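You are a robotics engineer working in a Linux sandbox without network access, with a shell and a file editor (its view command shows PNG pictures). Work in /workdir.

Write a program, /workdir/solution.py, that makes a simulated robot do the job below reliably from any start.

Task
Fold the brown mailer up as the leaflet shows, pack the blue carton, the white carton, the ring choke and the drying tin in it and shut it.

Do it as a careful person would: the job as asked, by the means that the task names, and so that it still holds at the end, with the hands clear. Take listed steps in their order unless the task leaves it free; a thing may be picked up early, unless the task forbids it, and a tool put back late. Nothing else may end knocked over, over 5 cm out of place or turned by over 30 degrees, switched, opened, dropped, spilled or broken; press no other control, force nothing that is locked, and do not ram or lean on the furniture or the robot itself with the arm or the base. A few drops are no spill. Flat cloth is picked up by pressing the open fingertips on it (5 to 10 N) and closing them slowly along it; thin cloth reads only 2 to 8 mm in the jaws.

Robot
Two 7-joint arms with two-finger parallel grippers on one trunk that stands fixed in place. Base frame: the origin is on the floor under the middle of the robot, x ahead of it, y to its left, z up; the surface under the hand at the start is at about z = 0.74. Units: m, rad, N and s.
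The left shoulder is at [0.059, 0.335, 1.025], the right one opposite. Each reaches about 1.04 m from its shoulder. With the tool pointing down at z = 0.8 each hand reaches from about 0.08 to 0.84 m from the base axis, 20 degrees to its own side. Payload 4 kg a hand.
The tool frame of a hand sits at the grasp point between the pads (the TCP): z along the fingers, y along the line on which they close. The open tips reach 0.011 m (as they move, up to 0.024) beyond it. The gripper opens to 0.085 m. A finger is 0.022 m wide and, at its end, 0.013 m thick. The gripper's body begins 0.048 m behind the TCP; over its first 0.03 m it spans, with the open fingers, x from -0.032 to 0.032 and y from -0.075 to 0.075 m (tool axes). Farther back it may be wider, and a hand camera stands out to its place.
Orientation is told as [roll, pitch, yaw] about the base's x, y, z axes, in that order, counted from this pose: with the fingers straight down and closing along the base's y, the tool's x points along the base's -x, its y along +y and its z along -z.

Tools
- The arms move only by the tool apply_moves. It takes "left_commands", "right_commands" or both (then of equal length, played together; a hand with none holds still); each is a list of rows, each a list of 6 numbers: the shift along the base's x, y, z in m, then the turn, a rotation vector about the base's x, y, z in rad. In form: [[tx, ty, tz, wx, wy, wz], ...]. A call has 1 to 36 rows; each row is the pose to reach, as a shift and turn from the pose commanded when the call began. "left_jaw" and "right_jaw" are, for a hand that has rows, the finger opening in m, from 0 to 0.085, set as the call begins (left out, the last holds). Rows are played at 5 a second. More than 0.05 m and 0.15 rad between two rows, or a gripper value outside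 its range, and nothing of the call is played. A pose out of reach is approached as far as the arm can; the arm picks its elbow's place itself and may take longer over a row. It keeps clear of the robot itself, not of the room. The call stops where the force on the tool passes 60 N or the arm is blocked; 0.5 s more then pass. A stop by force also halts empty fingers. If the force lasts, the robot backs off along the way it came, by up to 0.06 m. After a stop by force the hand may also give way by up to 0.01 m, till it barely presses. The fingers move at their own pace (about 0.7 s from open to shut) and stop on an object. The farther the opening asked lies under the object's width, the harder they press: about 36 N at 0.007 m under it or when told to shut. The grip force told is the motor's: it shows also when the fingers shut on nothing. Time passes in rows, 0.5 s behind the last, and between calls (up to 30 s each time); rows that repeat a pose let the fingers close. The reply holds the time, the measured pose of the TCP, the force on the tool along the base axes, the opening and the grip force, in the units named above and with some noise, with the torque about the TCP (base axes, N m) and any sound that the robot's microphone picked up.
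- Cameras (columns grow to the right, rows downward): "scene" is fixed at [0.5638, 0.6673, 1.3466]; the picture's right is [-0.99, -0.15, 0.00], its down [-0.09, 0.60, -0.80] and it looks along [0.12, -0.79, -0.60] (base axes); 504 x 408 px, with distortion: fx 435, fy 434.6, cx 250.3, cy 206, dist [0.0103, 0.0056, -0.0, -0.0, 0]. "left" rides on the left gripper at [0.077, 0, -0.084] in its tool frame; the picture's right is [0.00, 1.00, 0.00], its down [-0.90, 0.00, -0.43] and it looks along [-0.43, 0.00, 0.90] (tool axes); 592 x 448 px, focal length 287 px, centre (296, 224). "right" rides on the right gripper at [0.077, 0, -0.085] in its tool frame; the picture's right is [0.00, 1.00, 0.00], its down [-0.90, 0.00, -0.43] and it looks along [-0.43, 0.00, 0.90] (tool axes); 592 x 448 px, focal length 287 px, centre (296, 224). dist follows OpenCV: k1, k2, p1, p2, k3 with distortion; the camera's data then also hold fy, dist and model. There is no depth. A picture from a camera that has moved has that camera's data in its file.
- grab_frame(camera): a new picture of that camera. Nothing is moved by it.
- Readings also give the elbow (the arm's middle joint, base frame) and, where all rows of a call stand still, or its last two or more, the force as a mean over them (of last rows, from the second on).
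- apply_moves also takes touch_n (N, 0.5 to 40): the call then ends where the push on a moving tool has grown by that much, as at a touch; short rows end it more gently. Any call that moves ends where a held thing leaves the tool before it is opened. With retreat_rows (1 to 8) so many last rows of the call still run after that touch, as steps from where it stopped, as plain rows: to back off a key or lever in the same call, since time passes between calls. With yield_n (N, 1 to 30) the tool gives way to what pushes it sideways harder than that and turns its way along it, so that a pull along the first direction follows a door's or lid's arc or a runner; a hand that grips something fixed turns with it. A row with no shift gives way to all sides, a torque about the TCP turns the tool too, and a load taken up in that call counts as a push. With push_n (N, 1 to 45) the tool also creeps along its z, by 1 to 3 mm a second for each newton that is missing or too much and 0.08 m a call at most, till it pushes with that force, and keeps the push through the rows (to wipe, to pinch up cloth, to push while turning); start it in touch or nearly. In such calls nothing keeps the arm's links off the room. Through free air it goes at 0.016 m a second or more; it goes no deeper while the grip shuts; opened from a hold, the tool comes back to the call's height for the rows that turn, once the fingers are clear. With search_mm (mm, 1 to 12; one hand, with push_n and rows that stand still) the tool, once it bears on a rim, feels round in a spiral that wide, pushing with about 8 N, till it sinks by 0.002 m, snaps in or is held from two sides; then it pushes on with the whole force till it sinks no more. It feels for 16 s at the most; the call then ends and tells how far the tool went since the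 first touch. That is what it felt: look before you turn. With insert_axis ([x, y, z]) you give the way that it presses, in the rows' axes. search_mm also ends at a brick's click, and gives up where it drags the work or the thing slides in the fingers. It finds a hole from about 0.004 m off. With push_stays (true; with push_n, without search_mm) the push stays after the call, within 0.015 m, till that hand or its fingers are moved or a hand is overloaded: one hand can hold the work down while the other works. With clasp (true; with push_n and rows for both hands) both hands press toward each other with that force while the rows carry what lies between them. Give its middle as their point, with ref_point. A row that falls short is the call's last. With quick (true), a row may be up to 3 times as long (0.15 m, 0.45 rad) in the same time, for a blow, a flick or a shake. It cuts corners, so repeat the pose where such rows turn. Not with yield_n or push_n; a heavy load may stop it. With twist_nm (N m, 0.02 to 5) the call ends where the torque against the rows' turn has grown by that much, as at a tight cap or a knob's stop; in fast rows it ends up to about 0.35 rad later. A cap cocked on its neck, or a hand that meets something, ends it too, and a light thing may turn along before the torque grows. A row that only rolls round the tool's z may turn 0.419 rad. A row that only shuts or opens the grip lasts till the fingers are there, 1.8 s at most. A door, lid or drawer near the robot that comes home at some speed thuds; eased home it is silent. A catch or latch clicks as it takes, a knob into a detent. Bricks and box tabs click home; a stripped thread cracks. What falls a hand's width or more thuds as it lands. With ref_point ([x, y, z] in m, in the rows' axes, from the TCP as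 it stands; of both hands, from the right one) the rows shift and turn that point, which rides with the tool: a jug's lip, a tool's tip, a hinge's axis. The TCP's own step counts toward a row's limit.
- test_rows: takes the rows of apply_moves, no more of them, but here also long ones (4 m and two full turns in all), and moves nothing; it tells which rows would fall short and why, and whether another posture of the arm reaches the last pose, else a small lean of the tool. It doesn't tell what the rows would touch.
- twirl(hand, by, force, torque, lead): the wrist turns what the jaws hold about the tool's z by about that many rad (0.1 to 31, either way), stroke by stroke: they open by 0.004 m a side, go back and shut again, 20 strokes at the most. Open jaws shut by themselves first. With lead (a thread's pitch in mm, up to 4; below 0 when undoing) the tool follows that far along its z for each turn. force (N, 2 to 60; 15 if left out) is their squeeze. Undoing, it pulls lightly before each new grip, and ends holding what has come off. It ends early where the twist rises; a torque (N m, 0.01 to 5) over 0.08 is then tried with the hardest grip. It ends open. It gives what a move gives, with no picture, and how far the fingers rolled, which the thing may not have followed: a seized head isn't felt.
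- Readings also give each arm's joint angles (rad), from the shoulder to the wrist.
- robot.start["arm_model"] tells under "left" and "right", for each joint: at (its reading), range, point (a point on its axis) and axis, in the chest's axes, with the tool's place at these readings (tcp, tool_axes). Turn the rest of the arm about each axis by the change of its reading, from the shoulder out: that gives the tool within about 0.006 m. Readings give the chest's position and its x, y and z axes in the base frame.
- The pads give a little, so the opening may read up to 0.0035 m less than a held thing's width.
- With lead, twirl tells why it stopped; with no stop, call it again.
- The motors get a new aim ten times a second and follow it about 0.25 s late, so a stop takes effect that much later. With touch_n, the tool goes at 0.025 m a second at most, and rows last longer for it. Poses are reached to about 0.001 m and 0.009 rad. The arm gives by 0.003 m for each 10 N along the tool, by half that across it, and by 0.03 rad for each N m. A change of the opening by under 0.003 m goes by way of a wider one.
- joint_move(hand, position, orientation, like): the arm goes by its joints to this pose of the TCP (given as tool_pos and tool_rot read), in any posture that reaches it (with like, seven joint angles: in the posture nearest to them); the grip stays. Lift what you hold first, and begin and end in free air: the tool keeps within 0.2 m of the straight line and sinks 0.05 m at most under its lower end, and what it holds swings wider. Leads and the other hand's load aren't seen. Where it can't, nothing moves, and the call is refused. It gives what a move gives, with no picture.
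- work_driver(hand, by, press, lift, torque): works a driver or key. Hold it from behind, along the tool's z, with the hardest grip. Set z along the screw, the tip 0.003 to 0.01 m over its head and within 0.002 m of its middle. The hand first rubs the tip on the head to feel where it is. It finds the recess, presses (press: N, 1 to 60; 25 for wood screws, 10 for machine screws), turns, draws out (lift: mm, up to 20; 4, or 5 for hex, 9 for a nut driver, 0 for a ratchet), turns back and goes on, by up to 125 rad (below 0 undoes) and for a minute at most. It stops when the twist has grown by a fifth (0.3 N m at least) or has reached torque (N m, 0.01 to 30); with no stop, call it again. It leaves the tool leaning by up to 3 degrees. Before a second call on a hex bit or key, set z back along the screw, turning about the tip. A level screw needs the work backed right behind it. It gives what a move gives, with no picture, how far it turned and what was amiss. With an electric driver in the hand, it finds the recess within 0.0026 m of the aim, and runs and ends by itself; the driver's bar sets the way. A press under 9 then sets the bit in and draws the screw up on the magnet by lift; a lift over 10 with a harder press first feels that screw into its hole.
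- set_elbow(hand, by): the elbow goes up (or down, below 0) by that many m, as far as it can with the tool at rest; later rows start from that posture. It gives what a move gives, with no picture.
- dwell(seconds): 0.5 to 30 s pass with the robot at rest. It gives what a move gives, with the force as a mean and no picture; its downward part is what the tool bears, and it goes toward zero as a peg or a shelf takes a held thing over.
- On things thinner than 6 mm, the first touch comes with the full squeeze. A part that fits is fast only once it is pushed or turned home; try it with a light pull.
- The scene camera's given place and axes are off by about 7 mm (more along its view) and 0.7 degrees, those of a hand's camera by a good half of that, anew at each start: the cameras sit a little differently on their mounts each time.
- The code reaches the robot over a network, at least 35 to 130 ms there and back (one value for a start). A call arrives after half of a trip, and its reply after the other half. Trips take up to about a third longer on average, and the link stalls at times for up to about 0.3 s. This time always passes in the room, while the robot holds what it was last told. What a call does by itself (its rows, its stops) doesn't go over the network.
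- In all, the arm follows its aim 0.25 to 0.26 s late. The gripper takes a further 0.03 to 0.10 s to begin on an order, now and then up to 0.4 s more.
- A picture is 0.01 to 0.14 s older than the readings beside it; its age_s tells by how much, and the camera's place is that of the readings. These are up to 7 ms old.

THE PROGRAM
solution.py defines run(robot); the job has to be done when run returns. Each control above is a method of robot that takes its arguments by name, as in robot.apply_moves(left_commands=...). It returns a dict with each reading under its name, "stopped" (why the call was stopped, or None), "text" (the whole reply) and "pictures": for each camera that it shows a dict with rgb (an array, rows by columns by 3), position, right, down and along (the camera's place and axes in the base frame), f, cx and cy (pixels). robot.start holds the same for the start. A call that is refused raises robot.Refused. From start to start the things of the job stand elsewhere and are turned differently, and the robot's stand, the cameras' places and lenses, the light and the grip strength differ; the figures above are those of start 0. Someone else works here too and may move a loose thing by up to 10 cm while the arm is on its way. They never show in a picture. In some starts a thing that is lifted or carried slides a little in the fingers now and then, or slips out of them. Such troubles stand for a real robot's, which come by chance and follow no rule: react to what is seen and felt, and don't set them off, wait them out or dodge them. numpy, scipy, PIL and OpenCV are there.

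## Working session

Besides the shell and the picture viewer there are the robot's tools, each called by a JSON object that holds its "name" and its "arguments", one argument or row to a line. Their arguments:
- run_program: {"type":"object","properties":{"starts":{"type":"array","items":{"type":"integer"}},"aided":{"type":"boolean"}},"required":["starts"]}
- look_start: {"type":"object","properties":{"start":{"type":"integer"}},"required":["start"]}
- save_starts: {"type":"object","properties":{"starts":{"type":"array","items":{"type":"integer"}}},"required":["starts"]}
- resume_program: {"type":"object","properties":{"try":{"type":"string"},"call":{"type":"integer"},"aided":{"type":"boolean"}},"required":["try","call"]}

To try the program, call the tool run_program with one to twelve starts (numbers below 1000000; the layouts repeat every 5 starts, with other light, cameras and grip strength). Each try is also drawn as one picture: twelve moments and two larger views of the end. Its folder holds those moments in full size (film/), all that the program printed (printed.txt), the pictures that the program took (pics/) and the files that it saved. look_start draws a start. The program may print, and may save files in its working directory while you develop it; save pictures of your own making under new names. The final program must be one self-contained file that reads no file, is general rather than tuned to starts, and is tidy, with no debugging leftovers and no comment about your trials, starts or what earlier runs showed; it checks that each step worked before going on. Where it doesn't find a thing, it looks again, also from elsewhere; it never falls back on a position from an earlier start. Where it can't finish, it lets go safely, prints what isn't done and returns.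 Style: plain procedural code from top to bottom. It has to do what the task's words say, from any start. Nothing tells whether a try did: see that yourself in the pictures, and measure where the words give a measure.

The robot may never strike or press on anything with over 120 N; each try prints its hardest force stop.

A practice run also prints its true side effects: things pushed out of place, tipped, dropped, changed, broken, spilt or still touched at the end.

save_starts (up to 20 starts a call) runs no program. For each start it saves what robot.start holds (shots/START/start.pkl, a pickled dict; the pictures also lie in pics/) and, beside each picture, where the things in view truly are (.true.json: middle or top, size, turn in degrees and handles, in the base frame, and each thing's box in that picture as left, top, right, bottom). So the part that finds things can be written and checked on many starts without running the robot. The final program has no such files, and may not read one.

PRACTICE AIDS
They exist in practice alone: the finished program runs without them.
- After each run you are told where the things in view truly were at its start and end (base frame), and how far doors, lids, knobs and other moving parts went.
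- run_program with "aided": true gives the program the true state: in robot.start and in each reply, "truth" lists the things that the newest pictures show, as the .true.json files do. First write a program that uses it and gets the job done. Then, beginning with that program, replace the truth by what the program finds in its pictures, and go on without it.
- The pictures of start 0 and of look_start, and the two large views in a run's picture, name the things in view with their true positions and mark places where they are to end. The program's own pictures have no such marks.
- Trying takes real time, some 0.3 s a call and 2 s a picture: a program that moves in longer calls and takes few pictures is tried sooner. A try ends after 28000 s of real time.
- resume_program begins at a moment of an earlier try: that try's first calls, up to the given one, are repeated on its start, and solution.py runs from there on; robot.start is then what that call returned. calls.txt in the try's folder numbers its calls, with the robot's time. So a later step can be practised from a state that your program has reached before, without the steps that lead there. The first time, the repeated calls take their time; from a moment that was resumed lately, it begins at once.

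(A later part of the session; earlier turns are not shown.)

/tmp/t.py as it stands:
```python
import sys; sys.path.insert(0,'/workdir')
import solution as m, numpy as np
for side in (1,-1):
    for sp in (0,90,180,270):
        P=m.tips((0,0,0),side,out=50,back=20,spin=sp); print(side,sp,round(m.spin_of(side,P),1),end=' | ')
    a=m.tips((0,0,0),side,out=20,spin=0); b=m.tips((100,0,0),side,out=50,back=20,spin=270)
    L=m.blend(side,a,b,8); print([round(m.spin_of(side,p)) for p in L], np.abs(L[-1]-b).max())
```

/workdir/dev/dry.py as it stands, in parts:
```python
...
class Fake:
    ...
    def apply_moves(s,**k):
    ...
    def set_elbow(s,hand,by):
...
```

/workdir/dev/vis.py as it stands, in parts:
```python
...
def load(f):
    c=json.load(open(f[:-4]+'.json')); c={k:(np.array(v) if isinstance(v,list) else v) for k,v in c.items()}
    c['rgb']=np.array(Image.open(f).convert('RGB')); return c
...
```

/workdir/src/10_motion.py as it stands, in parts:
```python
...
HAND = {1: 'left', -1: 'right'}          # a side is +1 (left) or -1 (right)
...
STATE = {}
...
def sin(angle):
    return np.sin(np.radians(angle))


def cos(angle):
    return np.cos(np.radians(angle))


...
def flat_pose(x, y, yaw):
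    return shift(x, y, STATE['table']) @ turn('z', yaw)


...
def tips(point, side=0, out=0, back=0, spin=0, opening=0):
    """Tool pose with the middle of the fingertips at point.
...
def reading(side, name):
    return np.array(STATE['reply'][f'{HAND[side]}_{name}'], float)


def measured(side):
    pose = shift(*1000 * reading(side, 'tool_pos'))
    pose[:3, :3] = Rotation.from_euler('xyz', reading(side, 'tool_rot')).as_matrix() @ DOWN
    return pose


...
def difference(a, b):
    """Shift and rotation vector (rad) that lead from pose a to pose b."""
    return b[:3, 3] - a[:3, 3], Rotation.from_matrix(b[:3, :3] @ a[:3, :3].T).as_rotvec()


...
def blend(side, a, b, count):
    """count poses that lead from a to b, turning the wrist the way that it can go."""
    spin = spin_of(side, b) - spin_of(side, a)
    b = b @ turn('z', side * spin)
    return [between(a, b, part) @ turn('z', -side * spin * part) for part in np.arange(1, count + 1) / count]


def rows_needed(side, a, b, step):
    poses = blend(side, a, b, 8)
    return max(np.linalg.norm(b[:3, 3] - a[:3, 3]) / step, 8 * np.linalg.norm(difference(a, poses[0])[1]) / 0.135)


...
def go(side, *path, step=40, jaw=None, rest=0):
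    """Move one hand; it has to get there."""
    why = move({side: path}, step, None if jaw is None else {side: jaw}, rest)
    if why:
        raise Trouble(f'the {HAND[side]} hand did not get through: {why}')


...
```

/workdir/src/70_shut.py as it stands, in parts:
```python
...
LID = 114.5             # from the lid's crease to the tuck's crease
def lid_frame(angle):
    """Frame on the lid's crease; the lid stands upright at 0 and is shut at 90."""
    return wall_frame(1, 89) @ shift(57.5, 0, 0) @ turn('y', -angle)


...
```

```bash
cd /workdir; cat src/10_motion.py
```

```text
import re

import cv2
import numpy as np
from scipy.spatial.transform import Rotation

HAND = {1: 'left', -1: 'right'}          # a side is +1 (left) or -1 (right)
DOWN = np.diag([-1.0, 1.0, -1.0])        # tool axes at orientation [0, 0, 0]
STATE = {}


class Trouble(Exception):
    """A step did not go as planned."""


# ---------------------------------------------------------------- geometry
# Lengths are in mm and angles in degrees; only the robot's calls use m and rad.
# A pose is a 4 x 4 matrix.  The mailer's frame has its origin on the table under
# the middle of the bottom, u toward the lid, v to the left and z up.

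def sin(angle):
    return np.sin(np.radians(angle))


def cos(angle):
    return np.cos(np.radians(angle))


def shift(x, y, z):
    pose = np.eye(4)
    pose[:3, 3] = x, y, z
    return pose


def turn(axis, angle, about=(0, 0, 0)):
    pose = np.eye(4)
    pose[:3, :3] = cv2.Rodrigues(np.radians(angle) * np.eye(3)['xyz'.index(axis)])[0]
    pose[:3, 3] = np.asarray(about) - pose[:3, :3] @ about
    return pose


def flat_pose(x, y, yaw):
    return shift(x, y, STATE['table']) @ turn('z', yaw)


def yaw_of(pose):
    return np.degrees(np.arctan2(pose[1, 0], pose[0, 0]))


def finger_length(opening):
    """How far the fingertips reach beyond the grasp point."""
    return 24 + 0.0674 * opening - 0.002634 * opening ** 2


def tips(point, side=0, out=0, back=0, spin=0, opening=0):
    """Tool pose with the middle of the fingertips at point.

    The hand leans by out toward its own side and by back toward the robot.  At
    spin 0 the fingers close along v and the camera faces the robot; at spin 90
    they close along u and the camera is on the inner side.
    """
    pose = turn('x', -side * out) @ turn('y', -back) @ turn('z', side * spin)
    pose[:3, :3] = pose[:3, :3] @ DOWN
    pose[:3, 3] = np.asarray(point, float) - pose[:3, 2] * finger_length(opening)
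    return pose


def against(panel, radius, along, **lean):
    """Tool pose whose closed fingertip touches the outside of a panel.

    panel is a frame on the crease: x runs across the panel, y along the crease and
    z into the box.  The fingertip lies radius from the crease.
    """
    axes = tips((0, 0, 0), **lean)[:3, :3]
    depth = 1.5 + np.abs(panel[:3, 2] @ axes[:, :2]) @ (11, 8)
    return tips((panel @ (radius, along, -depth, 1))[:3], **lean)


# ------------------------------------------------------------------ motion

def reading(side, name):
    return np.array(STATE['reply'][f'{HAND[side]}_{name}'], float)


def measured(side):
    pose = shift(*1000 * reading(side, 'tool_pos'))
    pose[:3, :3] = Rotation.from_euler('xyz', reading(side, 'tool_rot')).as_matrix() @ DOWN
    return pose


def gap(side):
    return 1000 * float(reading(side, 'gripper_width'))


def difference(a, b):
    """Shift and rotation vector (rad) that lead from pose a to pose b."""
    return b[:3, 3] - a[:3, 3], Rotation.from_matrix(b[:3, :3] @ a[:3, :3].T).as_rotvec()


def between(a, b, part):
    offset, rotation = difference(a, b)
    pose = shift(*a[:3, 3] + part * offset)
    pose[:3, :3] = cv2.Rodrigues(part * rotation)[0] @ a[:3, :3]
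    return pose


def spin_of(side, pose):
    """How far the hand is turned about its fingers, within the range of its wrist."""
    x, z = pose[:3, 0], pose[:3, 2]
    level = x + x[2] / (1 - z[2]) * (z - (0, 0, 1))
    return (side * np.degrees(np.arctan2(-level[1], -level[0])) + 45) % 360 - 45


def blend(side, a, b, count):
    """count poses that lead from a to b, turning the wrist the way that it can go."""
    spin = spin_of(side, b) - spin_of(side, a)
    b = b @ turn('z', side * spin)
    return [between(a, b, part) @ turn('z', -side * spin * part) for part in np.arange(1, count + 1) / count]


def rows_needed(side, a, b, step):
    poses = blend(side, a, b, 8)
    return max(np.linalg.norm(b[:3, 3] - a[:3, 3]) / step, 8 * np.linalg.norm(difference(a, poses[0])[1]) / 0.135)


def move(paths, step=40, jaws=None, rest=0, carrying=False, **options):
    """Lead the hands through paths = {side: [poses]}, step mm a row; return why it stopped."""
    count = max(len(path) for path in paths.values())
    paths = {side: [STATE['aim'][side]] + list(path) + [path[-1]] * (count - len(path))
             for side, path in paths.items()}
    rows = {side: [] for side in paths}
    for i in range(count):
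        n = max(1, int(np.ceil(max(rows_needed(side, path[i], path[i + 1], step) for side, path in paths.items()))))
        for side, path in paths.items():
            rows[side] += blend(side, path[i], path[i + 1], n)
    rows = {side: poses + [poses[-1]] * rest for side, poses in rows.items()}
    first, resumed, total = 0, None, len(next(iter(rows.values())))
    while first < total:
        if -1 in rows and reading(-1, 'elbow')[1] < -0.52:
            STATE['reply'] = STATE['robot'].set_elbow(hand='right', by=0.15)     # keeps it off the room's wall
        call = dict(options)
        for side, poses in rows.items():
            steps = [difference(STATE['aim'][side], pose) for pose in poses[first:first + 36]]
            call[f'{HAND[side]}_commands'] = [[*map(float, d / 1000), *map(float, w)] for d, w in steps]
            if first == 0 and jaws and side in jaws:
                call[f'{HAND[side]}_jaw'] = float(jaws[side]) / 1000
        reply = STATE['reply'] = STATE['robot'].apply_moves(**call)
        why = reply['stopped'] or next((key for key in reply if 'out of reach' in key), None)
        for side, poses in rows.items():
            STATE['aim'][side] = poses[first:first + 36][-1]
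        if why:
            # A stop makes both hands give up their aims.
            for side in HAND:
                rows.setdefault(side, [STATE['aim'][side]] * total)
                STATE['aim'][side] = measured(side)
        if why and 'left the tool' in why and not carrying:
            # Card that slides off a pushing finger is reported like a lost load.
            first += int(re.search(r'row (\d+)', why).group(1)) - 1
            carrying = first == resumed
            resumed = first
        elif why:
            return why
        else:
            first += 36
    return None


def go(side, *path, step=40, jaw=None, rest=0):
    """Move one hand; it has to get there."""
    why = move({side: path}, step, None if jaw is None else {side: jaw}, rest)
    if why:
        raise Trouble(f'the {HAND[side]} hand did not get through: {why}')


def set_jaw(side, opening):
    go(side, STATE['aim'][side], jaw=opening, rest=2)


def rise(side, height, jaw=None):
    go(side, shift(0, 0, height) @ STATE['aim'][side], jaw=jaw)


def bear_down(side, force, most=20):
    """Lower the hand's aim, by most mm at the most, till it presses with about this force."""
    for _ in range(6):
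        depth = min((force - reading(side, 'force')[2]) / 2, most)
        if depth < 1:
            break
        go(side, shift(0, 0, -depth) @ STATE['aim'][side], step=3, rest=2)
        most -= depth
    if reading(side, 'force')[2] < 0.6 * force:
        raise Trouble(f'the {HAND[side]} hand found nothing to press on')


def withdraw(side, length, jaw=None):
    """Draw the hand back along its fingers."""
    go(side, STATE['aim'][side] @ shift(0, 0, -length), jaw=jaw)


def wait(seconds):
    STATE['reply'] = STATE['robot'].dwell(seconds=seconds)


def begin(robot):
    STATE.update(robot=robot, reply=robot.start, table=740.0)
    STATE['aim'] = {side: measured(side) for side in HAND}
```

```bash
cd /workdir; cat src/50_fold.py
```

```text
# ------------------------------------------------------- front and back wall

FRONT_HINGE = (-59, 0, 1.5)
BACK_HINGE = (59, 0, 1.5)
OVERHANG_U = -72        # where the table's edge lies under the blank while it is tipped


def slide_blank(blank, goal):
    """Press a fingertip of each hand on a side panel and slide the blank along the table."""
    def press(frame, z):
        return {side: [frame @ tips((0, side * 185, z), side, back=15, opening=30)] for side in HAND}
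    move(press(blank, 20), jaws={1: 30, -1: 30})
    move(press(blank, 1), step=6)
    move(press(between(blank, goal, 1.15), 1), step=3, rest=1)
    move(press(goal, 25))


def fold_back_wall(blank):
    """Tip the blank over the table's edge, take the lid between the left fingers and swing it over."""
    def hold(u, z):
        return blank @ tips((u, 0, z + 9), -1, back=55, opening=50)

    def lid(angle, v=80, hinge=BACK_HINGE):
        lag = turn('y', max(0, angle - 115) * 0.7, (187, 0, 1.5))
        return blank @ turn('y', -angle, hinge) @ lag @ tips((187, v, 1.5), 1, out=90, spin=180, opening=20)

    edge = STATE['edge_u'], 0, 0
    go(-1, hold(-60, 60), hold(-108, 20), jaw=50)
    go(1, blank @ tips((100, 230, 200), 1, out=30, spin=90), lid(35, 190, edge), lid(20, 190, edge), jaw=50)
    go(-1, *[blank @ turn('y', -a, edge) @ np.linalg.inv(blank) @ hold(-108, 3) for a in (0, 8, 16, 25)], step=6, rest=1)
    note('tipped', -1)
    go(1, lid(20, 80, edge), step=20)
    set_jaw(1, 20)
    go(-1, hold(-108, 20), hold(-60, 50), hold(-10, 40), step=15)
    go(-1, hold(-10, 20), hold(-10, -3), step=6, rest=3)
    note('held', 1, -1)
    go(1, *[lid(x) for x in np.linspace(50, 143, 12)], step=14, rest=3)
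    snap('scene'); note('lid', 1, -1)
    wait(15)
    go(1, *[lid(a) for a in (130, 115, 100, 85, 80)], step=15)
    go(1, lid(80, 190), jaw=50)
    go(-1, hold(-10, 20), hold(-40, 50), blank @ tips((-60, -150, 110), -1, out=20, spin=45))
    go(1, blank @ tips((20, 230, 150), 1, out=40, spin=90), blank @ tips((-40, 220, 130), 1, out=20))
    snap('scene'); note('back done')


def wall_frame(end, angle):
    """Frame on the crease of the front (end -1) or back (end 1) wall."""
    return turn('z', 90 - 90 * end) @ shift(59, 0, 1.5) @ turn('y', -angle)


def ear_frame(end, side, wall, angle):
    """Frame on the crease of an ear; y runs up the wall on one side and down it on the other."""
    return wall_frame(end, wall) @ turn('z', 90 * side * end) @ shift(95, 0, 0) @ turn('y', -angle)


def fold_front_wall(blank):
    """Hold the bottom down and lift the overhanging front wall from below."""
    def hold(u, z):
        return blank @ tips((u, 12, z + 4), -1, out=20, spin=90)

    def push(angle):
        return blank @ against(wall_frame(-1, angle), 38, -18, side=1, back=np.interp(angle, (20, 90), (65, 55)))

    start = shift(0, 0, -22) @ push(0)
    go(1, blank @ tips((-120, 120, 90), 1, back=15), blank @ tips((-145, 40, 40), 1, back=45), shift(-40, 0, 0) @ start, jaw=0)
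    go(-1, shift(0, -40, 0) @ hold(-25, 90), hold(-25, 12), jaw=0)
    go(-1, hold(-25, -7), step=4, rest=3)
    note('hold', -1)
    go(1, start, step=15)
    for a, b in ((0, 40), (40, 85)):
        go(1, *[push(x) for x in np.linspace(a, b, 6)], step=8, rest=3)
        note(f'front {b}', 1, -1)
    go(1, push(60), push(38), step=15)
    go(-1, hold(-25, 8), hold(15, 8), hold(15, -7), step=8, rest=3)
    note('hold', 1, -1)
    for a, b in ((45, 85), (85, 135)):
        go(1, *[push(x) for x in np.linspace(a, b, 6)], step=8, rest=3)
        note(f'front {b}', 1, -1)
    snap('scene')
    wait(15)
    go(1, *[push(a) for a in (120, 100, 80, 60)], shift(-30, 0, 30) @ push(60), step=15)
    go(-1, shift(0, -40, 0) @ hold(15, 90))
    go(1, blank @ tips((-120, 120, 110), 1, back=15))
    snap('scene'); note('front done')


# ------------------------------------------------------- ears and side walls

def wall_grip(side, wall, v, height=24, out=25, opening=0):
    """Tool pose that pinches the front wall, the fingertips height above its crease."""
    return turn('y', wall - 90, FRONT_HINGE) @ tips((-59, v, 1.5 + height), side, out=out, spin=90, opening=opening)


def pinch_front_wall(blank, side, wall):
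    grip = blank @ wall_grip(side, wall, side * 20)
    go(side, blank @ tips((-50, side * 90, 130), side, out=20, spin=90), grip @ shift(0, 0, -60), jaw=30)
    go(side, grip, step=15)
    set_jaw(side, 0)
    note('pinched', side)
    go(side, shift(0, 0, -3) @ grip, step=3, rest=3)
    note('pressed', side)


def fold_ear(blank, end, side, wall):
    """Push one ear round with a fingertip, well past square because it springs back."""
    def push(angle):
        return blank @ against(ear_frame(end, side, wall, angle), 31, -26 * side * end, side=side, out=50, back=15 * (end > 0), spin=180)

    start = shift(10 * end, 0, 0) @ push(0)
    go(side, shift(0, side * 70, 50) @ start, shift(0, side * 40, 0) @ start, jaw=0)
    go(side, start, step=20)
    for a, b in ((0, 90), (90, 150)):
        go(side, *[push(x) for x in np.linspace(a, b, 7)], step=10, rest=3)
        note(f'ear {b}', side, -side)
    snap('scene')
    wait(3)
    go(side, *[push(x) for x in (130, 110, 90, 70, 60)], shift(0, side * 50, 20) @ push(60), step=20)
    note('ear done')


def side_frame(side, angle):
    """Frame on the crease between the bottom and an outer side wall."""
    return turn('z', 90 * side) @ shift(98.4, 0, 1.5) @ turn('y', -angle)


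def crease_side(blank, side):
    """Rock the blank in the other hand, slip a finger under the side flap and bend it up."""
    def push(angle):
        return blank @ against(side_frame(side, angle), 98, 0, side=side, out=50, spin=90)

    held = STATE['aim'][-side]
    under = blank @ tips((0, side * 205, 13), side, out=50, spin=90)
    go(side, shift(0, side * 45, 90) @ under, shift(0, side * 40, 0) @ under, jaw=0)
    go(-side, blank @ turn('x', side * 10, (0, -side * 98, 0)) @ np.linalg.inv(blank) @ shift(0, 0, 3) @ held, step=8, rest=3)
    snap('scene'); note('rocked', -side)
    go(side, under, step=15)
    go(-side, held, step=8, rest=3)
    note('flat', side, -side)
    go(side, *[push(a) for a in range(15, 106, 10)], step=15, rest=3)
    snap('scene'); note('creased', side, -side)
    go(side, *[push(a) for a in (90, 70, 50, 35)], shift(0, side * 40, 10) @ push(35), step=25)
    note('free')


def hold_walls_upright(blank, side):
    """Set a fingertip on the top edge of each ear and close: that draws both walls upright."""
    def press(z, opening):
        return blank @ tips((0, side * 99, z), side, out=5, spin=90, opening=opening)

    go(side, shift(-25, 0, 0) @ press(110, 70), press(72, 70), jaw=70)
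    for z, opening in ((57, 70), (53, 50), (48.5, 30), (44, 14)):
        go(side, press(z, opening), step=4, jaw=opening, rest=3)
        snap('scene'); note(f'ears {opening}', side)


def roll_side(blank, side):
    """Raise the outer wall, roll the inner wall over it with one finger and pinch the two together."""
    def straddle(v, z, out, opening=45):
        """The tip of the inner finger's pad is at v, z."""
        middle = 0, side * (v + opening / 2 * cos(out)), z - opening / 2 * sin(out)
        return blank @ tips(middle, side, out=out, back=20, spin=180, opening=opening)

    go(side, straddle(235, 70, 50), straddle(187, 55, 50), jaw=45)
    go(side, *[straddle(*p) for p in ((167, 75, 50), (144, 88, 50), (118, 96, 48), (92, 97, 45))], step=12)
    go(side, *[straddle(*p) for p in ((74, 92, 38), (63, 79, 25), (59, 63, 15), (58, 50, 8), (58, 34, 0), (60, 18, 0))], step=8, rest=2)
    snap('scene'); note('rolled', side, -side)
    for v, z, opening in ((71, 18, 32), (79, 19.5, 23), (85, 21, 16), (91, 22, 8)):
        go(side, straddle(v, z, 0, opening), step=3, jaw=opening, rest=3)
        snap('scene'); note(f'close {opening}', side, -side)
    for z in (17, 12):
        go(side, straddle(91, z, 0, 8), step=2, rest=3)
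        snap('scene'); note(f'drag {z}', side, -side)
    set_jaw(side, 22)
    rise(side, 70)
    snap('scene'); note('up')


def press_side(blank, side):
    """Press on the rolled wall till its tabs click home."""
    def press(z):
        return blank @ tips((0, side * 93, z), side, back=10, spin=180)

    go(side, press(80), jaw=0, rest=3)
    go(side, press(66), step=8)
    for z in (58, 54, 50, 46):
        go(side, press(z), step=2, rest=3)
        snap('scene'); note(f'press {z}', side, -side)
    rise(side, 60)
```

```bash
cd /workdir; cat src/60_pack.py src/70_shut.py; cat dev/hooks.py dev/x1.py dev/x3.py dev/x4.py dev/x5.py dev/mk2.sh
```

```text
# ----------------------------------------------------------------- packing

def pick(side, grip, width):
    go(side, shift(0, 0, 110) @ grip, shift(0, 0, 35) @ grip, jaw=width + 24)
    go(side, grip, step=12, rest=1)
    set_jaw(side, width - 8)
    note('picked', side)


def pack_item(box, side, item, width, u, v, lean):
    def grip(frame):
        return frame @ tips((0, 0, 8), side, back=lean, opening=width)

    pick(side, grip(item), width)
    goal = grip(box @ shift(u, v, 3))
    move({side: [shift(0, 0, 40) @ grip(item), grip(box @ shift(0, side * 235, 75)), shift(0, 0, 72) @ goal, shift(0, 0, 8) @ goal]}, step=25, carrying=True)
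    go(side, goal, step=4, rest=2)
    note('down', side)
    set_jaw(side, width + 6)
    rise(side, 75)


def push_aside(box, side, toward):
    def finger(v, z):
        return box @ tips((7, toward * v, z), side, back=12)

    go(side, finger(-14, 60), jaw=0, rest=2)
    go(side, finger(-14, 9), step=15)
    go(side, finger(26, 9), step=6, rest=1)
    note('pushed', side)
    go(side, finger(20, 12), finger(10, 85))
# ---------------------------------------------------------------- shutting

LID = 114.5             # from the lid's crease to the tuck's crease


def lid_frame(angle):
    """Frame on the lid's crease; the lid stands upright at 0 and is shut at 90."""
    return wall_frame(1, 89) @ shift(57.5, 0, 0) @ turn('y', -angle)


def wing_frame(side, angle):
    return lid_frame(0) @ turn('z', 90 * side) @ shift(87, 0, 0) @ turn('y', -angle)


def lid_grip(side, along, v):
    """Tool pose that pinches the upright lid from above, the fingertips along mm from its crease."""
    return tips((lid_frame(0) @ (along, v, 0, 1))[:3], side, out=12, spin=90)


def fold_wing(box, side):
    """One hand holds the top of the lid while a finger of the other pushes the wing round."""
    def push(angle):
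        return box @ against(wing_frame(side, angle), 35, -70 * side, side=side, out=65, spin=180)

    grip = box @ lid_grip(-side, LID - 7, side * 40)
    go(side, box @ tips((20, side * 250, 150), side, out=40, spin=140), jaw=0)
    go(-side, box @ tips((-10, -side * 120, 260), -side, out=12, spin=90), grip @ shift(0, 0, -80), jaw=50)
    go(-side, grip, step=20)
    set_jaw(-side, 0)
    go(-side, shift(0, 0, -2.5) @ grip, step=3, rest=2)
    note('pinched', -side)
    start = shift(12, 0, 0) @ push(0)
    go(side, shift(0, side * 55, 10) @ start, start, step=25)
    for a, b in ((0, 90), (90, 152)):
        go(side, *[push(x) for x in np.linspace(a, b, 7)], step=10, rest=3)
        snap('scene'); note(f'wing {b}', side, -side)
    wait(3)
    go(side, *[push(x) for x in (130, 110, 90, 70, 60)], shift(0, side * 60, 10) @ push(60), step=20)
    set_jaw(-side, 30)


def hold_box(box, side):
    def press(z):
        return box @ tips((-10, side * 103, z), side, out=18, spin=270)

    go(side, shift(0, side * 70, 0) @ press(110), press(72), jaw=0)
    go(side, press(58), step=4, rest=2)
    bear_down(side, 18)
    note('holding', side)


def crease_tuck(box, side):
    grip = lid_grip(side, LID + 11, 0)
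    crease = (lid_frame(0) @ (LID, 0, 0, 1))[:3]
    go(side, box @ grip, step=15)
    set_jaw(side, 0)
    go(side, *[box @ turn('y', -a, crease) @ grip for a in np.linspace(0, TUCK, 12)], step=15, rest=2)
    snap('scene'); note('tuck', side, -side)
    back = box @ turn('y', -55, crease) @ grip
    go(side, *[box @ turn('y', -a, crease) @ grip for a in (90, 72, 55)], step=15)
    set_jaw(side, 30)
    go(side, back @ shift(0, 0, -65))
    snap('scene'); note('tuck free')


def close_lid(box, side):
    def cradle(lid, tuck, lean, opening=32, depth=None):
        """The far fingertip on the lid and the near one on the tuck; lean is against the lid."""
        if depth is None:
            depth = opening * sin(lean) - ((opening * cos(lean) - 1.5) * cos(tuck) + 1.5) / sin(tuck)
        middle = lid_frame(lid) @ (LID - depth + opening / 2 * sin(lean), 0, opening / 2 * cos(lean) - 1.5, 1)
        return box @ tips(middle[:3], side, back=lid - 1 - lean, spin=90, opening=opening)

    go(side, shift(-20, 0, 0) @ cradle(0, 0, 0, depth=-65), shift(3, 0, 0) @ cradle(0, 0, 0, depth=-45), jaw=32)
    go(side, shift(3, 0, 0) @ cradle(0, 90, 0), cradle(0, 113, 0), step=6, rest=2)
    snap('scene'); note('cradled', side, -side)
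    for angles in ((10, 20, 30), (40, 50), (57, 64), (71,)):
        go(side, *[cradle(a, 113, min(a / 2, 28)) for a in angles], step=8, rest=2)
        snap('scene'); note(f'lid {angles[-1]}', side, -side)
    go(side, *[cradle(71, 0, lean, depth=25) for lean in (40, 55, 70)], step=8, rest=2)
    snap('scene'); note('let go', side, -side)
    go(side, *[cradle(a, 0, a - 1, depth=25) for a in (78, 85, 90, 94)], step=5, rest=2)
    snap('scene'); note('shut', side, -side)
    wait(5)
    rise(side, 60)
    snap('scene'); note('off')


# ---- dev hooks
import builtins
LOG = []
def print(*a): LOG.append(' '.join(str(x) for x in a))
def short(n): return ''.join(w[0] for w in n[13:].split()).upper()
TR = {}; SHOW = ''
def absorb(r):
    if 'truth' in r:
        TR.clear()
        for t in r['truth']: TR[short(t['name']) if 'now' in t else t['name']] = t
def ang(n): return TR[n]['now'] if n in TR else None
def true_frame():
    t = TR['brown mailer']; return flat_pose(t['centre'][0] * 1000, t['centre'][1] * 1000, t['yaw'] + 90)
def note(tag='', *sides):
    r = STATE['reply']; absorb(r); B = STATE.get('B', np.eye(4)); m = TR.get('brown mailer')
    s = f"[{STATE['robot'].n}] {r['time']:.0f}s {tag}"
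    for side in sides:
        p = (np.linalg.inv(B) @ measured(side) @ shift(0, 0, finger_length(gap(side))))[:3, 3]
        h = HAND[side]; F = r.get(h + '_mean force', r[h + '_force'])
        s += f" | {h[0]} {np.round(p).astype(int).tolist()} F{np.round(F, 1).tolist()} w{gap(side):.1f} e{r[h + '_elbow'][1]:.2f}"
    s += ' | ' + ' '.join(sorted(f"{k}={t['now']:.1f}" for k, t in TR.items() if 'now' in t and abs(t['now']) > 1.5 and (k.startswith(tuple(x for x in SHOW if x != 'L')) or k in SHOW or not SHOW)))
    if m: s += f" M{[round(c * 1000) for c in m['centre']]} y{m['yaw'] + 90:.0f} t{m['tilt']}"
    print(s)
def snap(*cams):
    for c in cams:
        r = STATE['robot'].grab_frame(camera=c); absorb(r)
        if 'truth' in r: STATE['reply'] = dict(STATE['reply'], truth=r['truth'])
BASEKEYS = {'stopped', 'text', 'time', 'truth', 'pictures', 'chest position', 'chest axes', 'arm_model'} | {h + '_' + k for h in ('left', 'right') for k in ('tool_pos', 'tool_rot', 'force', 'torque', 'gripper_width', 'grasp_force', 'joint angles', 'elbow', 'mean force')}
class Spy:
    def __init__(s, robot): s.r = robot; s.start = robot.start; s.Refused = robot.Refused; s.n = 0
    def __getattr__(s, name):
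        def f(**k):
            r = getattr(s.r, name)(**k); s.n += 1; absorb(r)
            odd = [f'{a}: {str(v)[:90]}' for a, v in r.items() if a not in BASEKEYS and not any(x in a for x in ('allow a turn', 'so far', 'mean force', 'stopped in', 'still pressing', 'taken'))]
            odd += [l[:100] for l in r.get('text', '').split('\n') if any(w in l.lower() for w in ('click', 'sound', 'thud', 'heard', 'crack'))]
            if odd or r.get('stopped'): print(f'   !{s.n}', name, (r.get('stopped') or '')[:130], *odd)
            if 'right_elbow' in r and name != 'grab_frame':
                if (r['right_elbow'][1] < -0.52 and 'right_commands' in k) or name == 'set_elbow': print(f'   !{s.n}', name, r['right_elbow'])
                for h in ('left', 'right'):
                    q = np.array(r[h + '_joint angles']); m = np.minimum(q - [-3.054, -2.199, -3.054, 0.035, -3.054, -2.042, -3.054], [3.054, 2.199, 3.054, 2.531, 3.054, 2.042, 3.054] - q)
                    if m.min() < 0.04 and h + '_commands' in k: print(f'   !{s.n} limit', h, m.argmin() + 1)
            return r
        return f
def run(robot):
    try:
        robot = Spy(robot); begin(robot); absorb(robot.start); main(robot)
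    except Exception as e:
        import traceback; print(traceback.format_exc()[-900:])
    finally:
        builtins.print('\n'.join(LOG)); builtins.print(' ' * 2500 + '.')
def main(robot):
    snap('scene'); B = STATE['B'] = true_frame()
    G = flat_pose(480 - OVERHANG_U, 0, 0)
    for k in range(4):
        if np.abs(B - G)[:2, 3].max() < 4 and abs(yaw_of(B)) < 1.5: break
        slide_blank(B, G); B = STATE['B'] = true_frame() if 'DRY' not in globals() else G; note('slid')
    STATE['B'] = B; STATE['edge_u'] = 480 - B[0, 3]
    move({s: [B @ tips((0, s * 200, 150), s)] for s in HAND})
    fold_back_wall(B)
    snap('scene'); B = STATE['B'] = true_frame()
    fold_front_wall(B)
    snap('scene'); B = STATE['B'] = true_frame(); fw = ang('FW') or 78; bw = ang('BW') or 78
    for side in (1, -1):
        go(side, B @ tips((-40, side * 220, 120), side, out=30, spin=180))
        pinch_front_wall(B, -side, fw)
        fold_ear(B, -1, side, fw); fold_ear(B, 1, side, bw)
        if side == 1:
            withdraw(-side, 0, jaw=30); withdraw(-side, 70)
            snap('scene'); B = STATE['B'] = true_frame(); note('side done')
    if 'DRY' in globals(): crease_side(B, -1); roll_side(B, -1)
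def main(robot):
    global SHOW; SHOW = ('LI', 'LO', 'LW', 'FW', 'BW')
    snap('scene'); B = STATE['B'] = true_frame(); side = 1
    go(1, B @ tips((0, 220, 150), 1, out=30, spin=90))
    pinch_front_wall(B, -side, 90)
    crease_side(B, side); roll_side(B, side); press_side(B, side); snap('left'); note('up')
    withdraw(-side, 0, jaw=30); withdraw(-side, 70); snap('left', 'right'); note('done')
ITEM = {'blue carton': (609, -319, -85), 'white carton': (649, 289, -58), 'ring choke': (727, 217, 0), 'drying tin': (731, -298, 0)}
def main(robot):
    global SHOW; SHOW = ('L ', 'FW', 'BW')
    snap('scene'); B = STATE['B'] = true_frame()
    for s in HAND: go(s, shift(0, 0, 30) @ STATE['aim'][s], flat_pose(520, 0, 0) @ tips((0, s * 260, 170), s))
    for name, width, u, v, lean in (('blue carton', 36, 4, -25, 12), ('white carton', 36, 4, 25, 12), ('ring choke', 40, -18, 0, 8), ('drying tin', 34, 28, 0, 22)):
        x, y, yaw = ITEM[name]; side = 1 if y > 0 else -1
        if 'carton' in name: yaw = (yaw * side + 20) % 180 * side - 20 * side
        pack_item(B, side, flat_pose(x, y, yaw), width, u, v, lean)
        if v: push_aside(B, side, np.sign(v))
        snap(HAND[side]); print(name, [(k, t['centre'], t['yaw'], t.get('tilt')) for k, t in TR.items() if k == name])
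        go(side, flat_pose(520, 0, 0) @ tips((0, side * 260, 170), side))
    snap('scene'); note('packed')
TUCK = 105
def main(robot):
    global SHOW; SHOW = ('TF', 'L')
    snap('scene'); B = STATE['B'] = true_frame() if 'DRY' not in globals() else flat_pose(556, 0, 0)
    hold_box(B, 1); crease_tuck(B, -1); close_lid(B, -1)
    rise(1, 60); wait(10); snap('scene', 'left', 'right'); note('end')
#!/bin/bash
# usage: mk2.sh experiment.py  -> solution.py = src parts + hooks + experiment
cd /workdir; (for f in src/[1-8]*.py; do cat $f; echo; echo; done; cat dev/hooks.py "$@") > solution.py
python3 -m py_compile solution.py
```

```bash
cd /workdir; cat dev/dry.py dev/vis.py dev/t.py dev/kin.py dev/last.sh dev/mont.py; dev/last.sh
```

```text
"""Offline dry run: reach, joint limits, hand-hand and hand-table clearance."""
import sys, numpy as np, pickle, importlib.util
sys.path.insert(0,'/workdir/dev')
from kin import fk, ik, AM, rot, R0
from scipy.spatial.transform import Rotation as Rot
def hand_boxes(w):
    """(lo,hi) boxes in the tool frame, mm"""
    L=24+0.0674*w-0.002634*w*w; h=w/2; l0=np.interp(w,[0,45,85],[25,34,44]); B=[]
    for s in (1,-1):
        for x,y0,y1,a,b in ((11,h,h+8,0,6),(11,h,h+14,6,l0),(13,h+8,h+np.interp(w,[0,45],[35,38]),l0,l0+14),(20,min(h,20),np.interp(w,[0,45,85],[41,61,80]),l0+14,L+70)):
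            B.append(([-x,min(s*y0,s*y1),L-b],[x,max(s*y0,s*y1),L-a]))
    B+= [([-20,-40,-80],[20,40,-48]),([-35,-38,-135],[35,38,-78]),([35,-15,-110],[95,15,-80]),([-58,-18,-114],[-35,18,-78]),([-42,-46,-165],[77,46,-135]),([-42,-42,-330],[42,42,-165])]
    return np.array(B,float)
def box_points(B,d=9):
    P=[]
    for lo,hi in B:
        g=[np.linspace(a,b,max(2,int((b-a)/d)+1)) for a,b in zip(lo,hi)]
        G=np.stack(np.meshgrid(*g,indexing='ij'),-1); m=np.ones(G.shape[:3],bool); m[1:-1,1:-1,1:-1]=False; P.append(G[m])
    return np.vstack(P)
def dist(P,B):
    d=np.maximum(B[None,:,0]-P[:,None],P[:,None]-B[None,:,1]); return np.linalg.norm(np.maximum(d,0),axis=2).min()
def segdist(a,b,c,d):
    t=np.linspace(0,1,12)[:,None]; return np.linalg.norm((a+(b-a)*t)[:,None]-(c+(d-c)*t)[None],axis=2).min()
class Fake:
    class Refused(Exception): pass
    def __init__(s,k=2):
        st=pickle.load(open(f'/workdir/shots/{k}/start.pkl','rb')); s.start=st; s.t=0; s.n=0; s.pts={}
        s.q={h:np.array(st[h+'_joint angles']) for h in AM}; s.w={h:85 for h in AM}
        s.P={h:(np.array(st[h+'_tool_pos']),rot(st[h+'_tool_rot'])) for h in AM}
    def reply(s):
        r={'stopped':None,'time':s.t}
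        for h in AM:
            r.update({h+'_tool_pos':s.P[h][0],h+'_tool_rot':Rot.from_matrix(s.P[h][1]@R0).as_euler('xyz'),h+'_force':[0,0,0],h+'_mean force':[0,0,0],h+'_torque':[0,0,0],h+'_gripper_width':s.w[h]/1000,h+'_joint angles':s.q[h],h+'_grasp_force':0,h+'_elbow':fk(h,s.q[h],True)[2][3]})
        return r
    def world(s,h):
        w=round(s.w[h])
        if w not in s.pts: s.pts[w]=box_points(hand_boxes(w))
        return s.pts[w]@s.P[h][1].T+1000*s.P[h][0]
    def apply_moves(s,**k):
        s.n+=1; H=[h for h in AM if h+'_commands' in k]; P0=dict(s.P); N=len(k[H[0]+'_commands']); bad={}
        for h in H:
            if h+'_jaw' in k: s.w[h]=k[h+'_jaw']*1000
        for i in range(N):
            for h in H:
                row=np.array(k[h+'_commands'][i]); s.P[h]=(P0[h][0]+row[:3],Rot.from_rotvec(row[3:]).as_matrix()@P0[h][1])
                s.q[h],e=ik(h,*s.P[h],s.q[h],40)
                if e>2e-3: bad[h+' reach']=max(bad.get(h+' reach',0),round(e*1000))
                lim=np.array(AM[h]['range']); m=np.minimum(s.q[h]-lim[:,0],lim[:,1]-s.q[h])
                if m.min()<0.05: bad[h+' limit']=int(m.argmin())+1
                W=s.world(h); W=W[W[:,0]>476]
                if len(W) and W[:,2].min()<737: bad[h+' table']=round(W[:,2].min()-740)
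            Q=(s.world('left')-1000*s.P['right'][0])@s.P['right'][1]
            d=dist(Q[::2],hand_boxes(s.w['right']))
            if d<15: bad['hands']=min(bad.get('hands',99),round(d))
            J={h:fk(h,s.q[h],True)[2] for h in AM}
            d=min(segdist(J['left'][a],J['left'][a+2] if a<5 else s.P['left'][0]-s.P['left'][1][:,2]*.165,J['right'][b],J['right'][b+2] if b<5 else s.P['right'][0]-s.P['right'][1][:,2]*.165) for a in (3,5) for b in (3,5))
            if d<0.12: bad['arms']=min(bad.get('arms',999),round(d*1000))
            if J['right'][3][1]<-0.58: bad['elbow y']=round(float(J['right'][3][1]),2)
        s.t+=N*0.2+0.6
        if bad:
            import traceback
            where=[f'{f.name}:{f.lineno}' for f in traceback.extract_stack() if 'solution' in f.filename and f.name not in('run','f','move','go','main')]
            print('call',s.n,bad,where,*([{h:(J[h][3].round(2).tolist(),J[h][5].round(2).tolist()) for h in AM}] if 'arms' in bad else []))
        return s.reply()
    def set_elbow(s,hand,by):
        s.n+=1; z0=fk(hand,s.q[hand],True)[2][3][2]
        for _ in range(40):
            best=s.q[hand]
            for d in (-0.06,0.06):
                q,e=ik(hand,*s.P[hand],s.q[hand]+np.array([0,0,d,0,0,0,0]))
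                if e<1e-3 and fk(hand,q,True)[2][3][2]>fk(hand,best,True)[2][3][2]: best=q
            s.q[hand]=best
            if fk(hand,best,True)[2][3][2]>z0+by: break
        return s.reply()
    def dwell(s,seconds): s.n+=1; s.t+=seconds; return s.reply()
    def grab_frame(s,camera): s.n+=1; return dict(s.reply(),pictures={camera:s.start['pictures'][camera]})
if __name__=='__main__':
    sys.path.insert(0,'/workdir'); import solution as m
    f=Fake(int(sys.argv[1]) if len(sys.argv)>1 else 2)
    m.true_frame=lambda: m.STATE.get('B',m.flat_pose(602,3,-6)); m.note=lambda *a:None; m.DRY=True
    m.begin(m.Spy(f)); m.main(f); print('calls',f.n,'time',round(f.t))
import numpy as np, json, cv2
from PIL import Image
def load(f):
    c=json.load(open(f[:-4]+'.json')); c={k:(np.array(v) if isinstance(v,list) else v) for k,v in c.items()}
    c['rgb']=np.array(Image.open(f).convert('RGB')); return c
def proj(c,P):
    d=np.asarray(P)-c['position']; z=d@c['along']; x=d@c['right']/z; y=d@c['down']/z
    if 'dist' in c:
        r=x*x+y*y; k=1+c['dist'][0]*r+c['dist'][1]*r*r; x=x*k;y=y*k
    return np.stack([c['cx']+c['f']*x,c['cy']+c.get('fy',c['f'])*y],-1)
def hit(c,u,v,z):
    d=c['along']+(u-c['cx'])/c['f']*c['right']+(v-c['cy'])/c.get('fy',c['f'])*c['down']
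    return c['position']+d*(z-c['position'][2])/d[2]
def rect(c,o,yaw,ur,vr,res,z):
    u=np.arange(ur[1],ur[0],-res); v=np.arange(vr[1],vr[0],-res)
    U,V=np.meshgrid(u,v,indexing='ij'); cs,sn=np.cos(yaw),np.sin(yaw)
    P=np.stack([o[0]+cs*U-sn*V,o[1]+sn*U+cs*V,np.full_like(U,z)],-1)
    q=proj(c,P).astype(np.float32)-0.5
    return cv2.remap(c['rgb'],q[...,0],q[...,1],cv2.INTER_CUBIC)
import sys; sys.path.insert(0,'dev')
from vis import *
import glob
from scipy.optimize import least_squares
from scipy.spatial.transform import Rotation as Rot
from scipy import ndimage as ndi
# pivots in the blank frame
D={}
for s in range(20):
    seen={}
    for c in ('scene','left','right'):
        for t in json.load(open(f'shots/{s}/pics/000_{c}.true.json'))['things']: seen[t['name']]=t
    D[s]=seen
acc={}
for s,seen in D.items():
    m=seen['brown mailer']; o=np.array(m['centre'][:2])
    a=np.array(seen['brown mailer left inner wall']['centre'][:2])-o if 'brown mailer left inner wall' in seen else o-np.array(seen['brown mailer right inner wall']['centre'][:2])
    yaw=np.arctan2(-a[0],a[1]); B=np.array([[np.cos(yaw),np.sin(yaw)],[-np.sin(yaw),np.cos(yaw)]])
    for n,t in seen.items():
        if 'pivot' in t: acc.setdefault(n[13:].replace('left ','').replace('right ',''),[]).append([(lambda q:[q[0],abs(q[1])])(B@(np.array(t[k][:2])-o)) for k in('pivot','centre')])
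for n,a in acc.items(): print(n,len(a),(np.mean(a,0)*1000).round(1).tolist())
cams=[load(f'runs/003_start0/pics/{f}_left.png') for f in ('003','006','008','010','031')]+[load('runs/002_start0/pics/027_left.png'),load('shots/0/pics/000_left.png')]
def fix(c,x):
    M=np.stack([c['right'],c['down'],c['along']],1); M2=M@Rot.from_rotvec(x[3:6]).as_matrix()
    return dict(c,position=c['position']+M@x[:3],right=M2[:,0],down=M2[:,1],along=M2[:,2])
F=[];Wt=[]
for c in cams:
    im=c['rgb'].astype(float); f=(im[...,0]-im[...,2])/(im.sum(-1)+1); F.append(f); Wt.append(ndi.minimum_filter(im.sum(-1),9)>150)
u=np.arange(0.3,-0.14,-0.001); v=np.arange(0.24,-0.24,-0.001); U,V=np.meshgrid(u,v,indexing='ij'); yaw=np.radians(-4.15)
P=np.stack([0.61+np.cos(yaw)*U-np.sin(yaw)*V,-0.042+np.sin(yaw)*U+np.cos(yaw)*V,np.full_like(U,0.7425)],-1)
def warp(x,sig):
    o=[];w=[]
    for c,f,wt in zip(cams,F,Wt):
        q=proj(fix(c,x),P)-0.5; cc=[q[...,1],q[...,0]]
        o.append(ndi.gaussian_filter(np.tanh(ndi.map_coordinates(f,cc,order=1,mode='nearest')*25-0.6),sig)); w.append(ndi.minimum_filter(ndi.map_coordinates(wt.astype(float),cc,order=0),7))
    return np.array(o),np.array(w)
x=np.zeros(6)
for sig in (3,1):
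    _,w=warp(x,sig); w[:,P[...,0]<0.483]=0
    def res(x):
        o,_=warp(x,sig); m=(o*w).sum(0)/(w.sum(0)+1e-9); return ((o-m)*w)[:,::2,::2].ravel()
    x=least_squares(res,x,diff_step=None,x_scale=[.001]*3+[.003]*3,loss='soft_l1',f_scale=0.3,max_nfev=10,jac=lambda x:np.stack([(res(x+e)-res(x-e))/6e-4 for e in np.eye(6)*3e-4],1)).x; print(x)
out=[]
for k in (0,2,3,5):
    im=rect(fix(cams[k],x),(0.61,-0.042),yaw,(-0.13,0.29),(-0.02,0.23),0.0005,0.743)
    for u in np.arange(-0.12,0.29,0.01):
        y=int(round((0.29-u)/0.0005)); 
        if round(u*100)%2==0: cv2.putText(im,f'{u*1000:.0f}',(0,y+4),0,0.4,(255,0,0))
        for v in np.arange(0,0.23,0.01):
            xx=int(round((0.23-v)/0.0005)); im[y:y+1,xx:xx+1]=(255,0,0)
    for v in np.arange(0,0.23,0.02): cv2.putText(im,f'{v*1000:.0f}',(int((0.23-v)/0.0005)-10,838),0,0.4,(255,0,0))
    out.append(im)
Image.fromarray(np.hstack(out)).save('pics/a.png')
o,w=warp(x,0.5); w[:,P[...,0]<0.483]=0; m=(o*w).sum(0)/(w.sum(0)+1e-9)
cs,_=cv2.findContours((cv2.resize(m,None,fx=4,fy=4,interpolation=cv2.INTER_CUBIC)>0.02).astype(np.uint8),cv2.RETR_LIST,cv2.CHAIN_APPROX_NONE)
for c in cs:
    if cv2.contourArea(c)>500: print([(round(300-(p[1]-1.5)/4,1),round(240-(p[0]-1.5)/4,1)) for p in cv2.approxPolyDP(c,2.5,True)[:,0].tolist()])
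import numpy as np, pickle
from scipy.spatial.transform import Rotation as Rot
R0=np.diag([-1.,1,-1])
def rot(rpy): return Rot.from_euler('xyz',rpy).as_matrix()@R0
ST=pickle.load(open('/workdir/shots/0/start.pkl','rb'))
AM=ST['arm_model']; CH=np.array([0,0,1.0246])
def rv(a,t):
    K=np.array([[0,-a[2],a[1]],[a[2],0,-a[0]],[-a[1],a[0],0]]); return np.eye(3)+np.sin(t)*K+(1-np.cos(t))*K@K
def fk(h,q,full=False):
    m=AM[h]; R=np.eye(3); t=np.zeros(3); P=[];A=[]
    for i in range(7):
        a=np.array(m['axis'][i]);a/=np.linalg.norm(a);p=np.array(m['point'][i])
        P.append(R@p+t+CH);A.append(R@a)
        Ri=rv(a,q[i]-m['at'][i]); t=t+R@(p-Ri@p); R=R@Ri
    p=R@np.array(m['tcp'])+t+CH; Rt=R@np.array(m['tool_axes']).T
    return (p,Rt,np.array(P),np.array(A)) if full else (p,Rt)
def ik(h,p,R,q0,it=100):
    q=np.array(q0,float); lim=np.array(AM[h]['range'])
    for k in range(it):
        pp,RR,P,A=fk(h,q,True)
        e=np.r_[p-pp,0.3*Rot.from_matrix(R@RR.T).as_rotvec()]
        if np.linalg.norm(e)<2e-4: break
        J=np.vstack([np.cross(A,pp-P).T,0.3*A.T])
        free=np.ones(7)
        for _ in range(3):
            Jf=J*free
            dq=Jf.T@np.linalg.solve(Jf@Jf.T+1e-4*np.eye(6),e)
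            bad=((q>=lim[:,1]-1e-6)&(dq>0))|((q<=lim[:,0]+1e-6)&(dq<0))
            if not bad.any(): break
            free[bad]=0
        s=np.abs(dq).max(); dq*=min(1,0.2/(s+1e-9))
        q=np.clip(q+dq,lim[:,0],lim[:,1])
    return q,np.linalg.norm(e)
if __name__=='__main__':
    for h in AM:
        p,R,P,A=fk(h,np.zeros(7),True); print(h,p.round(4),R.round(2),P.round(4),A.round(2))
    print(fk('left',[0.44, 1.182, -0.55, 0.035, 0.703, 1.588, 2.71]))
    for pitch in (0,-0.3,-0.6,-0.9,-1.2):
      for z in (0.765,0.85,0.95):
        q=AM['left']['at']; 
        for x in np.arange(0.5,1.2,0.01):
            q,e=ik('left',np.array([x,0,z]),rot([0,pitch,0]),q)
            if e>1e-3: print(pitch,z,x-0.01); break
#!/bin/bash
d=$(ls -dt /workdir/runs/*/ | sed -n "${1:-1}p"); echo $d; sed 's/ *$//' $d/printed.txt | grep -v '^ *\.$' | cut -c1-260
import sys
from PIL import Image, ImageDraw
def mont(files,out,cols=3,scale=1.0,rot=True):
    ims=[]
    for f in files:
        im=Image.open(f).convert('RGB')
        if rot and ('left' in f.split('/')[-1] or 'right' in f.split('/')[-1]): im=im.rotate(180)
        if scale!=1: im=im.resize((int(im.width*scale),int(im.height*scale)),Image.LANCZOS)
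        ImageDraw.Draw(im).text((3,3),f.split('/')[-1],fill=(255,0,255)); ims.append(im)
    w=max(i.width for i in ims);h=max(i.height for i in ims)
    o=Image.new('RGB',(w*min(cols,len(ims)),h*((len(ims)+cols-1)//cols)))
    for k,i in enumerate(ims): o.paste(i,(k%cols*w,k//cols*h))
    o.save(out)
if __name__=='__main__':
    mont(sys.argv[3:],'/workdir/pics/a.png',int(sys.argv[1]),float(sys.argv[2]))
/workdir/runs/031_start2/
[5] 532s holding | l [-11, 102, 59] F[-5.1, 2.5, 18.3] w0.0 e0.16 |  M[558, 3, 741] y3 t0
[9] 541s tuck | r [51, 0, 172] F[-0.7, -2.4, 0.0] w3.2 e0.09 | l [-9, 101, 58] F[-3.0, 1.8, 17.8] w0.0 e0.17 | L=3.6 TF=103.6 M[559, 2, 742] y3 t0
[13] 546s tuck free |  M[560, 2, 741] y3 t0
[16] 553s cradled | r [49, 1, 172] F[-0.4, -0.9, 12.5] w33.8 e-0.15 | l [-9, 101, 58] F[-2.0, 1.0, 17.1] w0.0 e0.16 | L=2.7 TF=95.9 M[560, 2, 741] y3 t0
   !17 apply_moves stopped in row 5 (right hand): the held thing left the tool; the commanded pose is now the measured one
[19] 557s lid 30 | r [0, 0, 139] F[-1.2, -0.6, 4.2] w33.5 e-0.14 | l [-9, 101, 59] F[-5.2, 0.2, 22.1] w0.0 e0.17 | L=27.3 TF=109.7 M[561, 2, 741] y3 t0
[21] 559s lid 50 | r [-24, 0, 113] F[-1.6, 0.1, 3.4] w34.3 e-0.12 | l [-9, 101, 59] F[-4.9, 0.1, 21.8] w0.0 e0.17 | L=48.0 TF=106.7 M[561, 2, 741] y3 t0
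[23] 561s lid 64 | r [-34, 0, 91] F[-1.2, -0.7, 1.8] w33.8 e-0.07 | l [-9, 101, 59] F[-4.7, -0.4, 21.9] w0.0 e0.17 | L=62.2 TF=105.8 M[561, 2, 741] y3 t0
[25] 563s lid 71 | r [-37, 0, 79] F[-1.5, -2.0, 1.6] w33.8 e-0.02 | l [-9, 101, 59] F[-4.6, -0.7, 21.3] w0.0 e0.17 | L=69.4 TF=105.0 M[561, 2, 741] y3 t0
   !26 apply_moves stopped in row 3 (right hand): the held thing left the tool; the commanded pose is now the measured one
                                   ~~~~~~~~~^^^^^^^
  File "solution.py", line 512, in close_lid
    go(side, *[cradle(71, 0, lean, depth=25) for lean in (40, 55, 70)], step=8, rest=2)
    ~~^^^^^^^^^^^^^^^^^^^^^^^^^^^^^^^^^^^^^^^^^^^^^^^^^^^^^^^^^^^^^^^^^^^^^^^^^^^^^^^^^
  File "solution.py", line 170, in go
    why = move({side: path}, step, None if jaw is None else {side: jaw}, rest)
  File "solution.py", line 147, in move
    reply = STATE['reply'] = STATE['robot'].apply_moves(**call)
                             ~~~~~~~~~~~~~~~~~~~~~~~~~~^^^^^^^^
  File "solution.py", line 555, in f
    r = getattr(s.r, name)(**k); s.n += 1; absorb(r)
    return self._answer()
           ~~~~~~~~~~~~^^
Refused: row 1 steps farther than a row can; nothing moved
```

```bash
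cd /workdir; python3 - <<'EOF'
import re
s=open('src/10_motion.py').read()
a=s.index('def move(paths'); b=s.index('def go(side')
new='''def rows_along(paths, step):
    """Cut the hands' paths into equally many rows of step mm at the most."""
    count = max(len(path) for path in paths.values())
    paths = {side: [STATE['aim'][side]] + list(path) + [path[-1]] * (count - len(path))
             for side, path in paths.items()}
    rows = {side: [] for side in paths}
    for i in range(count):
        n = max(1, int(np.ceil(max(rows_needed(side, path[i], path[i + 1], step) for side, path in paths.items()) - 1e-3)))
        for side, path in paths.items():
            rows[side] += blend(side, path[i], path[i + 1], n)
    return rows


def move(paths, step=40, jaws=None, rest=0, carrying=False, **options):
    """Lead the hands through paths = {side: [poses]}, step mm a row; return why it stopped."""
    rows = {side: poses + poses[-1:] * rest for side, poses in rows_along(paths, step).items()}
    jaws = {f'{HAND[side]}_jaw': float(opening) / 1000 for side, opening in (jaws or {}).items()}
    resumptions = 0 if carrying else 6
    while any(rows.values()):
        if -1 in rows and reading(-1, 'elbow')[1] < -0.52:
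            STATE['reply'] = STATE['robot'].set_elbow(hand='right', by=0.15)     # keeps it off the room's wall
        call = {}
        for side, poses in rows.items():
            steps = [difference(STATE['aim'][side], pose) for pose in poses[:36]]
            call[f'{HAND[side]}_commands'] = [[*map(float, d / 1000), *map(float, w)] for d, w in steps]
        reply = STATE['reply'] = STATE['robot'].apply_moves(**call, **jaws, **options)
        why = reply['stopped'] or next((key for key in reply if 'out of reach' in key), None)
        jaws = {}
        if not why:
            STATE['aim'].update({side: poses[:36][-1] for side, poses in rows.items()})
            rows = {side: poses[36:] for side, poses in rows.items()}
            continue
        aims = STATE['aim']
        STATE['aim'] = {side: measured(side) for side in HAND}      # a stop makes both hands give up their aims
        if 'left the tool' not in why or not resumptions:
            return why
        # Card that slides off a pushing finger is reported like a lost load.
        resumptions -= 1
        row = min(int(re.search(r'row (\\d+)', why).group(1)), len(next(iter(rows.values()))))
        rows = rows_along({side: rows[side][row - 1:] if side in rows else [aims[side]] for side in HAND}, step)
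    return None


'''
open('src/10_motion.py','w').write(s[:a]+new+s[b:])
EOF
grep -n "row" runs/031_start2/calls.txt | tail -3; tail -5 runs/031_start2/calls.txt; cat > dev/x6.py <<'EOF'
def main(robot):
    global SHOW; SHOW = ('TF', 'L')
    B = STATE['B'] = flat_pose(558, 3, 3); side = -1; box = B
    def cradle(lid, tuck, lean, opening=32, depth=None):
        if depth is None:
            depth = opening * sin(lean) - ((opening * cos(lean) - 1.5) * cos(tuck) + 1.5) / sin(tuck)
        middle = lid_frame(lid) @ (LID - depth + opening / 2 * sin(lean), 0, opening / 2 * cos(lean) - 1.5, 1)
        return box @ tips(middle[:3], side, back=lid - 1 - lean, spin=90, opening=opening)
EOF
grep -n "" runs/031_start2/calls.txt | head -5
```

```text
313 561.3 s apply_moves
314 561.4 s grab_frame
315 562.9 s apply_moves
316 563.0 s grab_frame
317 564.2 s apply_moves
1:1 0.1 s grab_frame
2:2 2.3 s apply_moves
3:3 3.7 s apply_moves
4:4 10.2 s apply_moves
5:5 11.0 s apply_moves
```

```bash
cd /workdir; sed -i 's/cradle(0, 113, 0)/cradle(0, 117, 0)/; s/cradle(a, 113, min/cradle(a, 117, min/' src/70_shut.py; dev/mk2.sh dev/x5.py; python3 -W ignore dev/dry.py
```

```text
Traceback (most recent call last):
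  File "/workdir/dev/dry.py", line 81, in <module>
    m.begin(m.Spy(f)); m.main(f); print('calls',f.n,'time',round(f.t))
                       ~~~~~~^^^
  File "/workdir/solution.py", line 578, in main
    hold_box(B, 1); crease_tuck(B, -1); close_lid(B, -1)
    ~~~~~~~~^^^^^^
  File "/workdir/solution.py", line 481, in hold_box
    bear_down(side, 18)
    ~~~~~~~~~^^^^^^^^^^
  File "/workdir/solution.py", line 193, in bear_down
    raise Trouble(f'the {HAND[side]} hand found nothing to press on')
solution.Trouble: the left hand found nothing to press on
```

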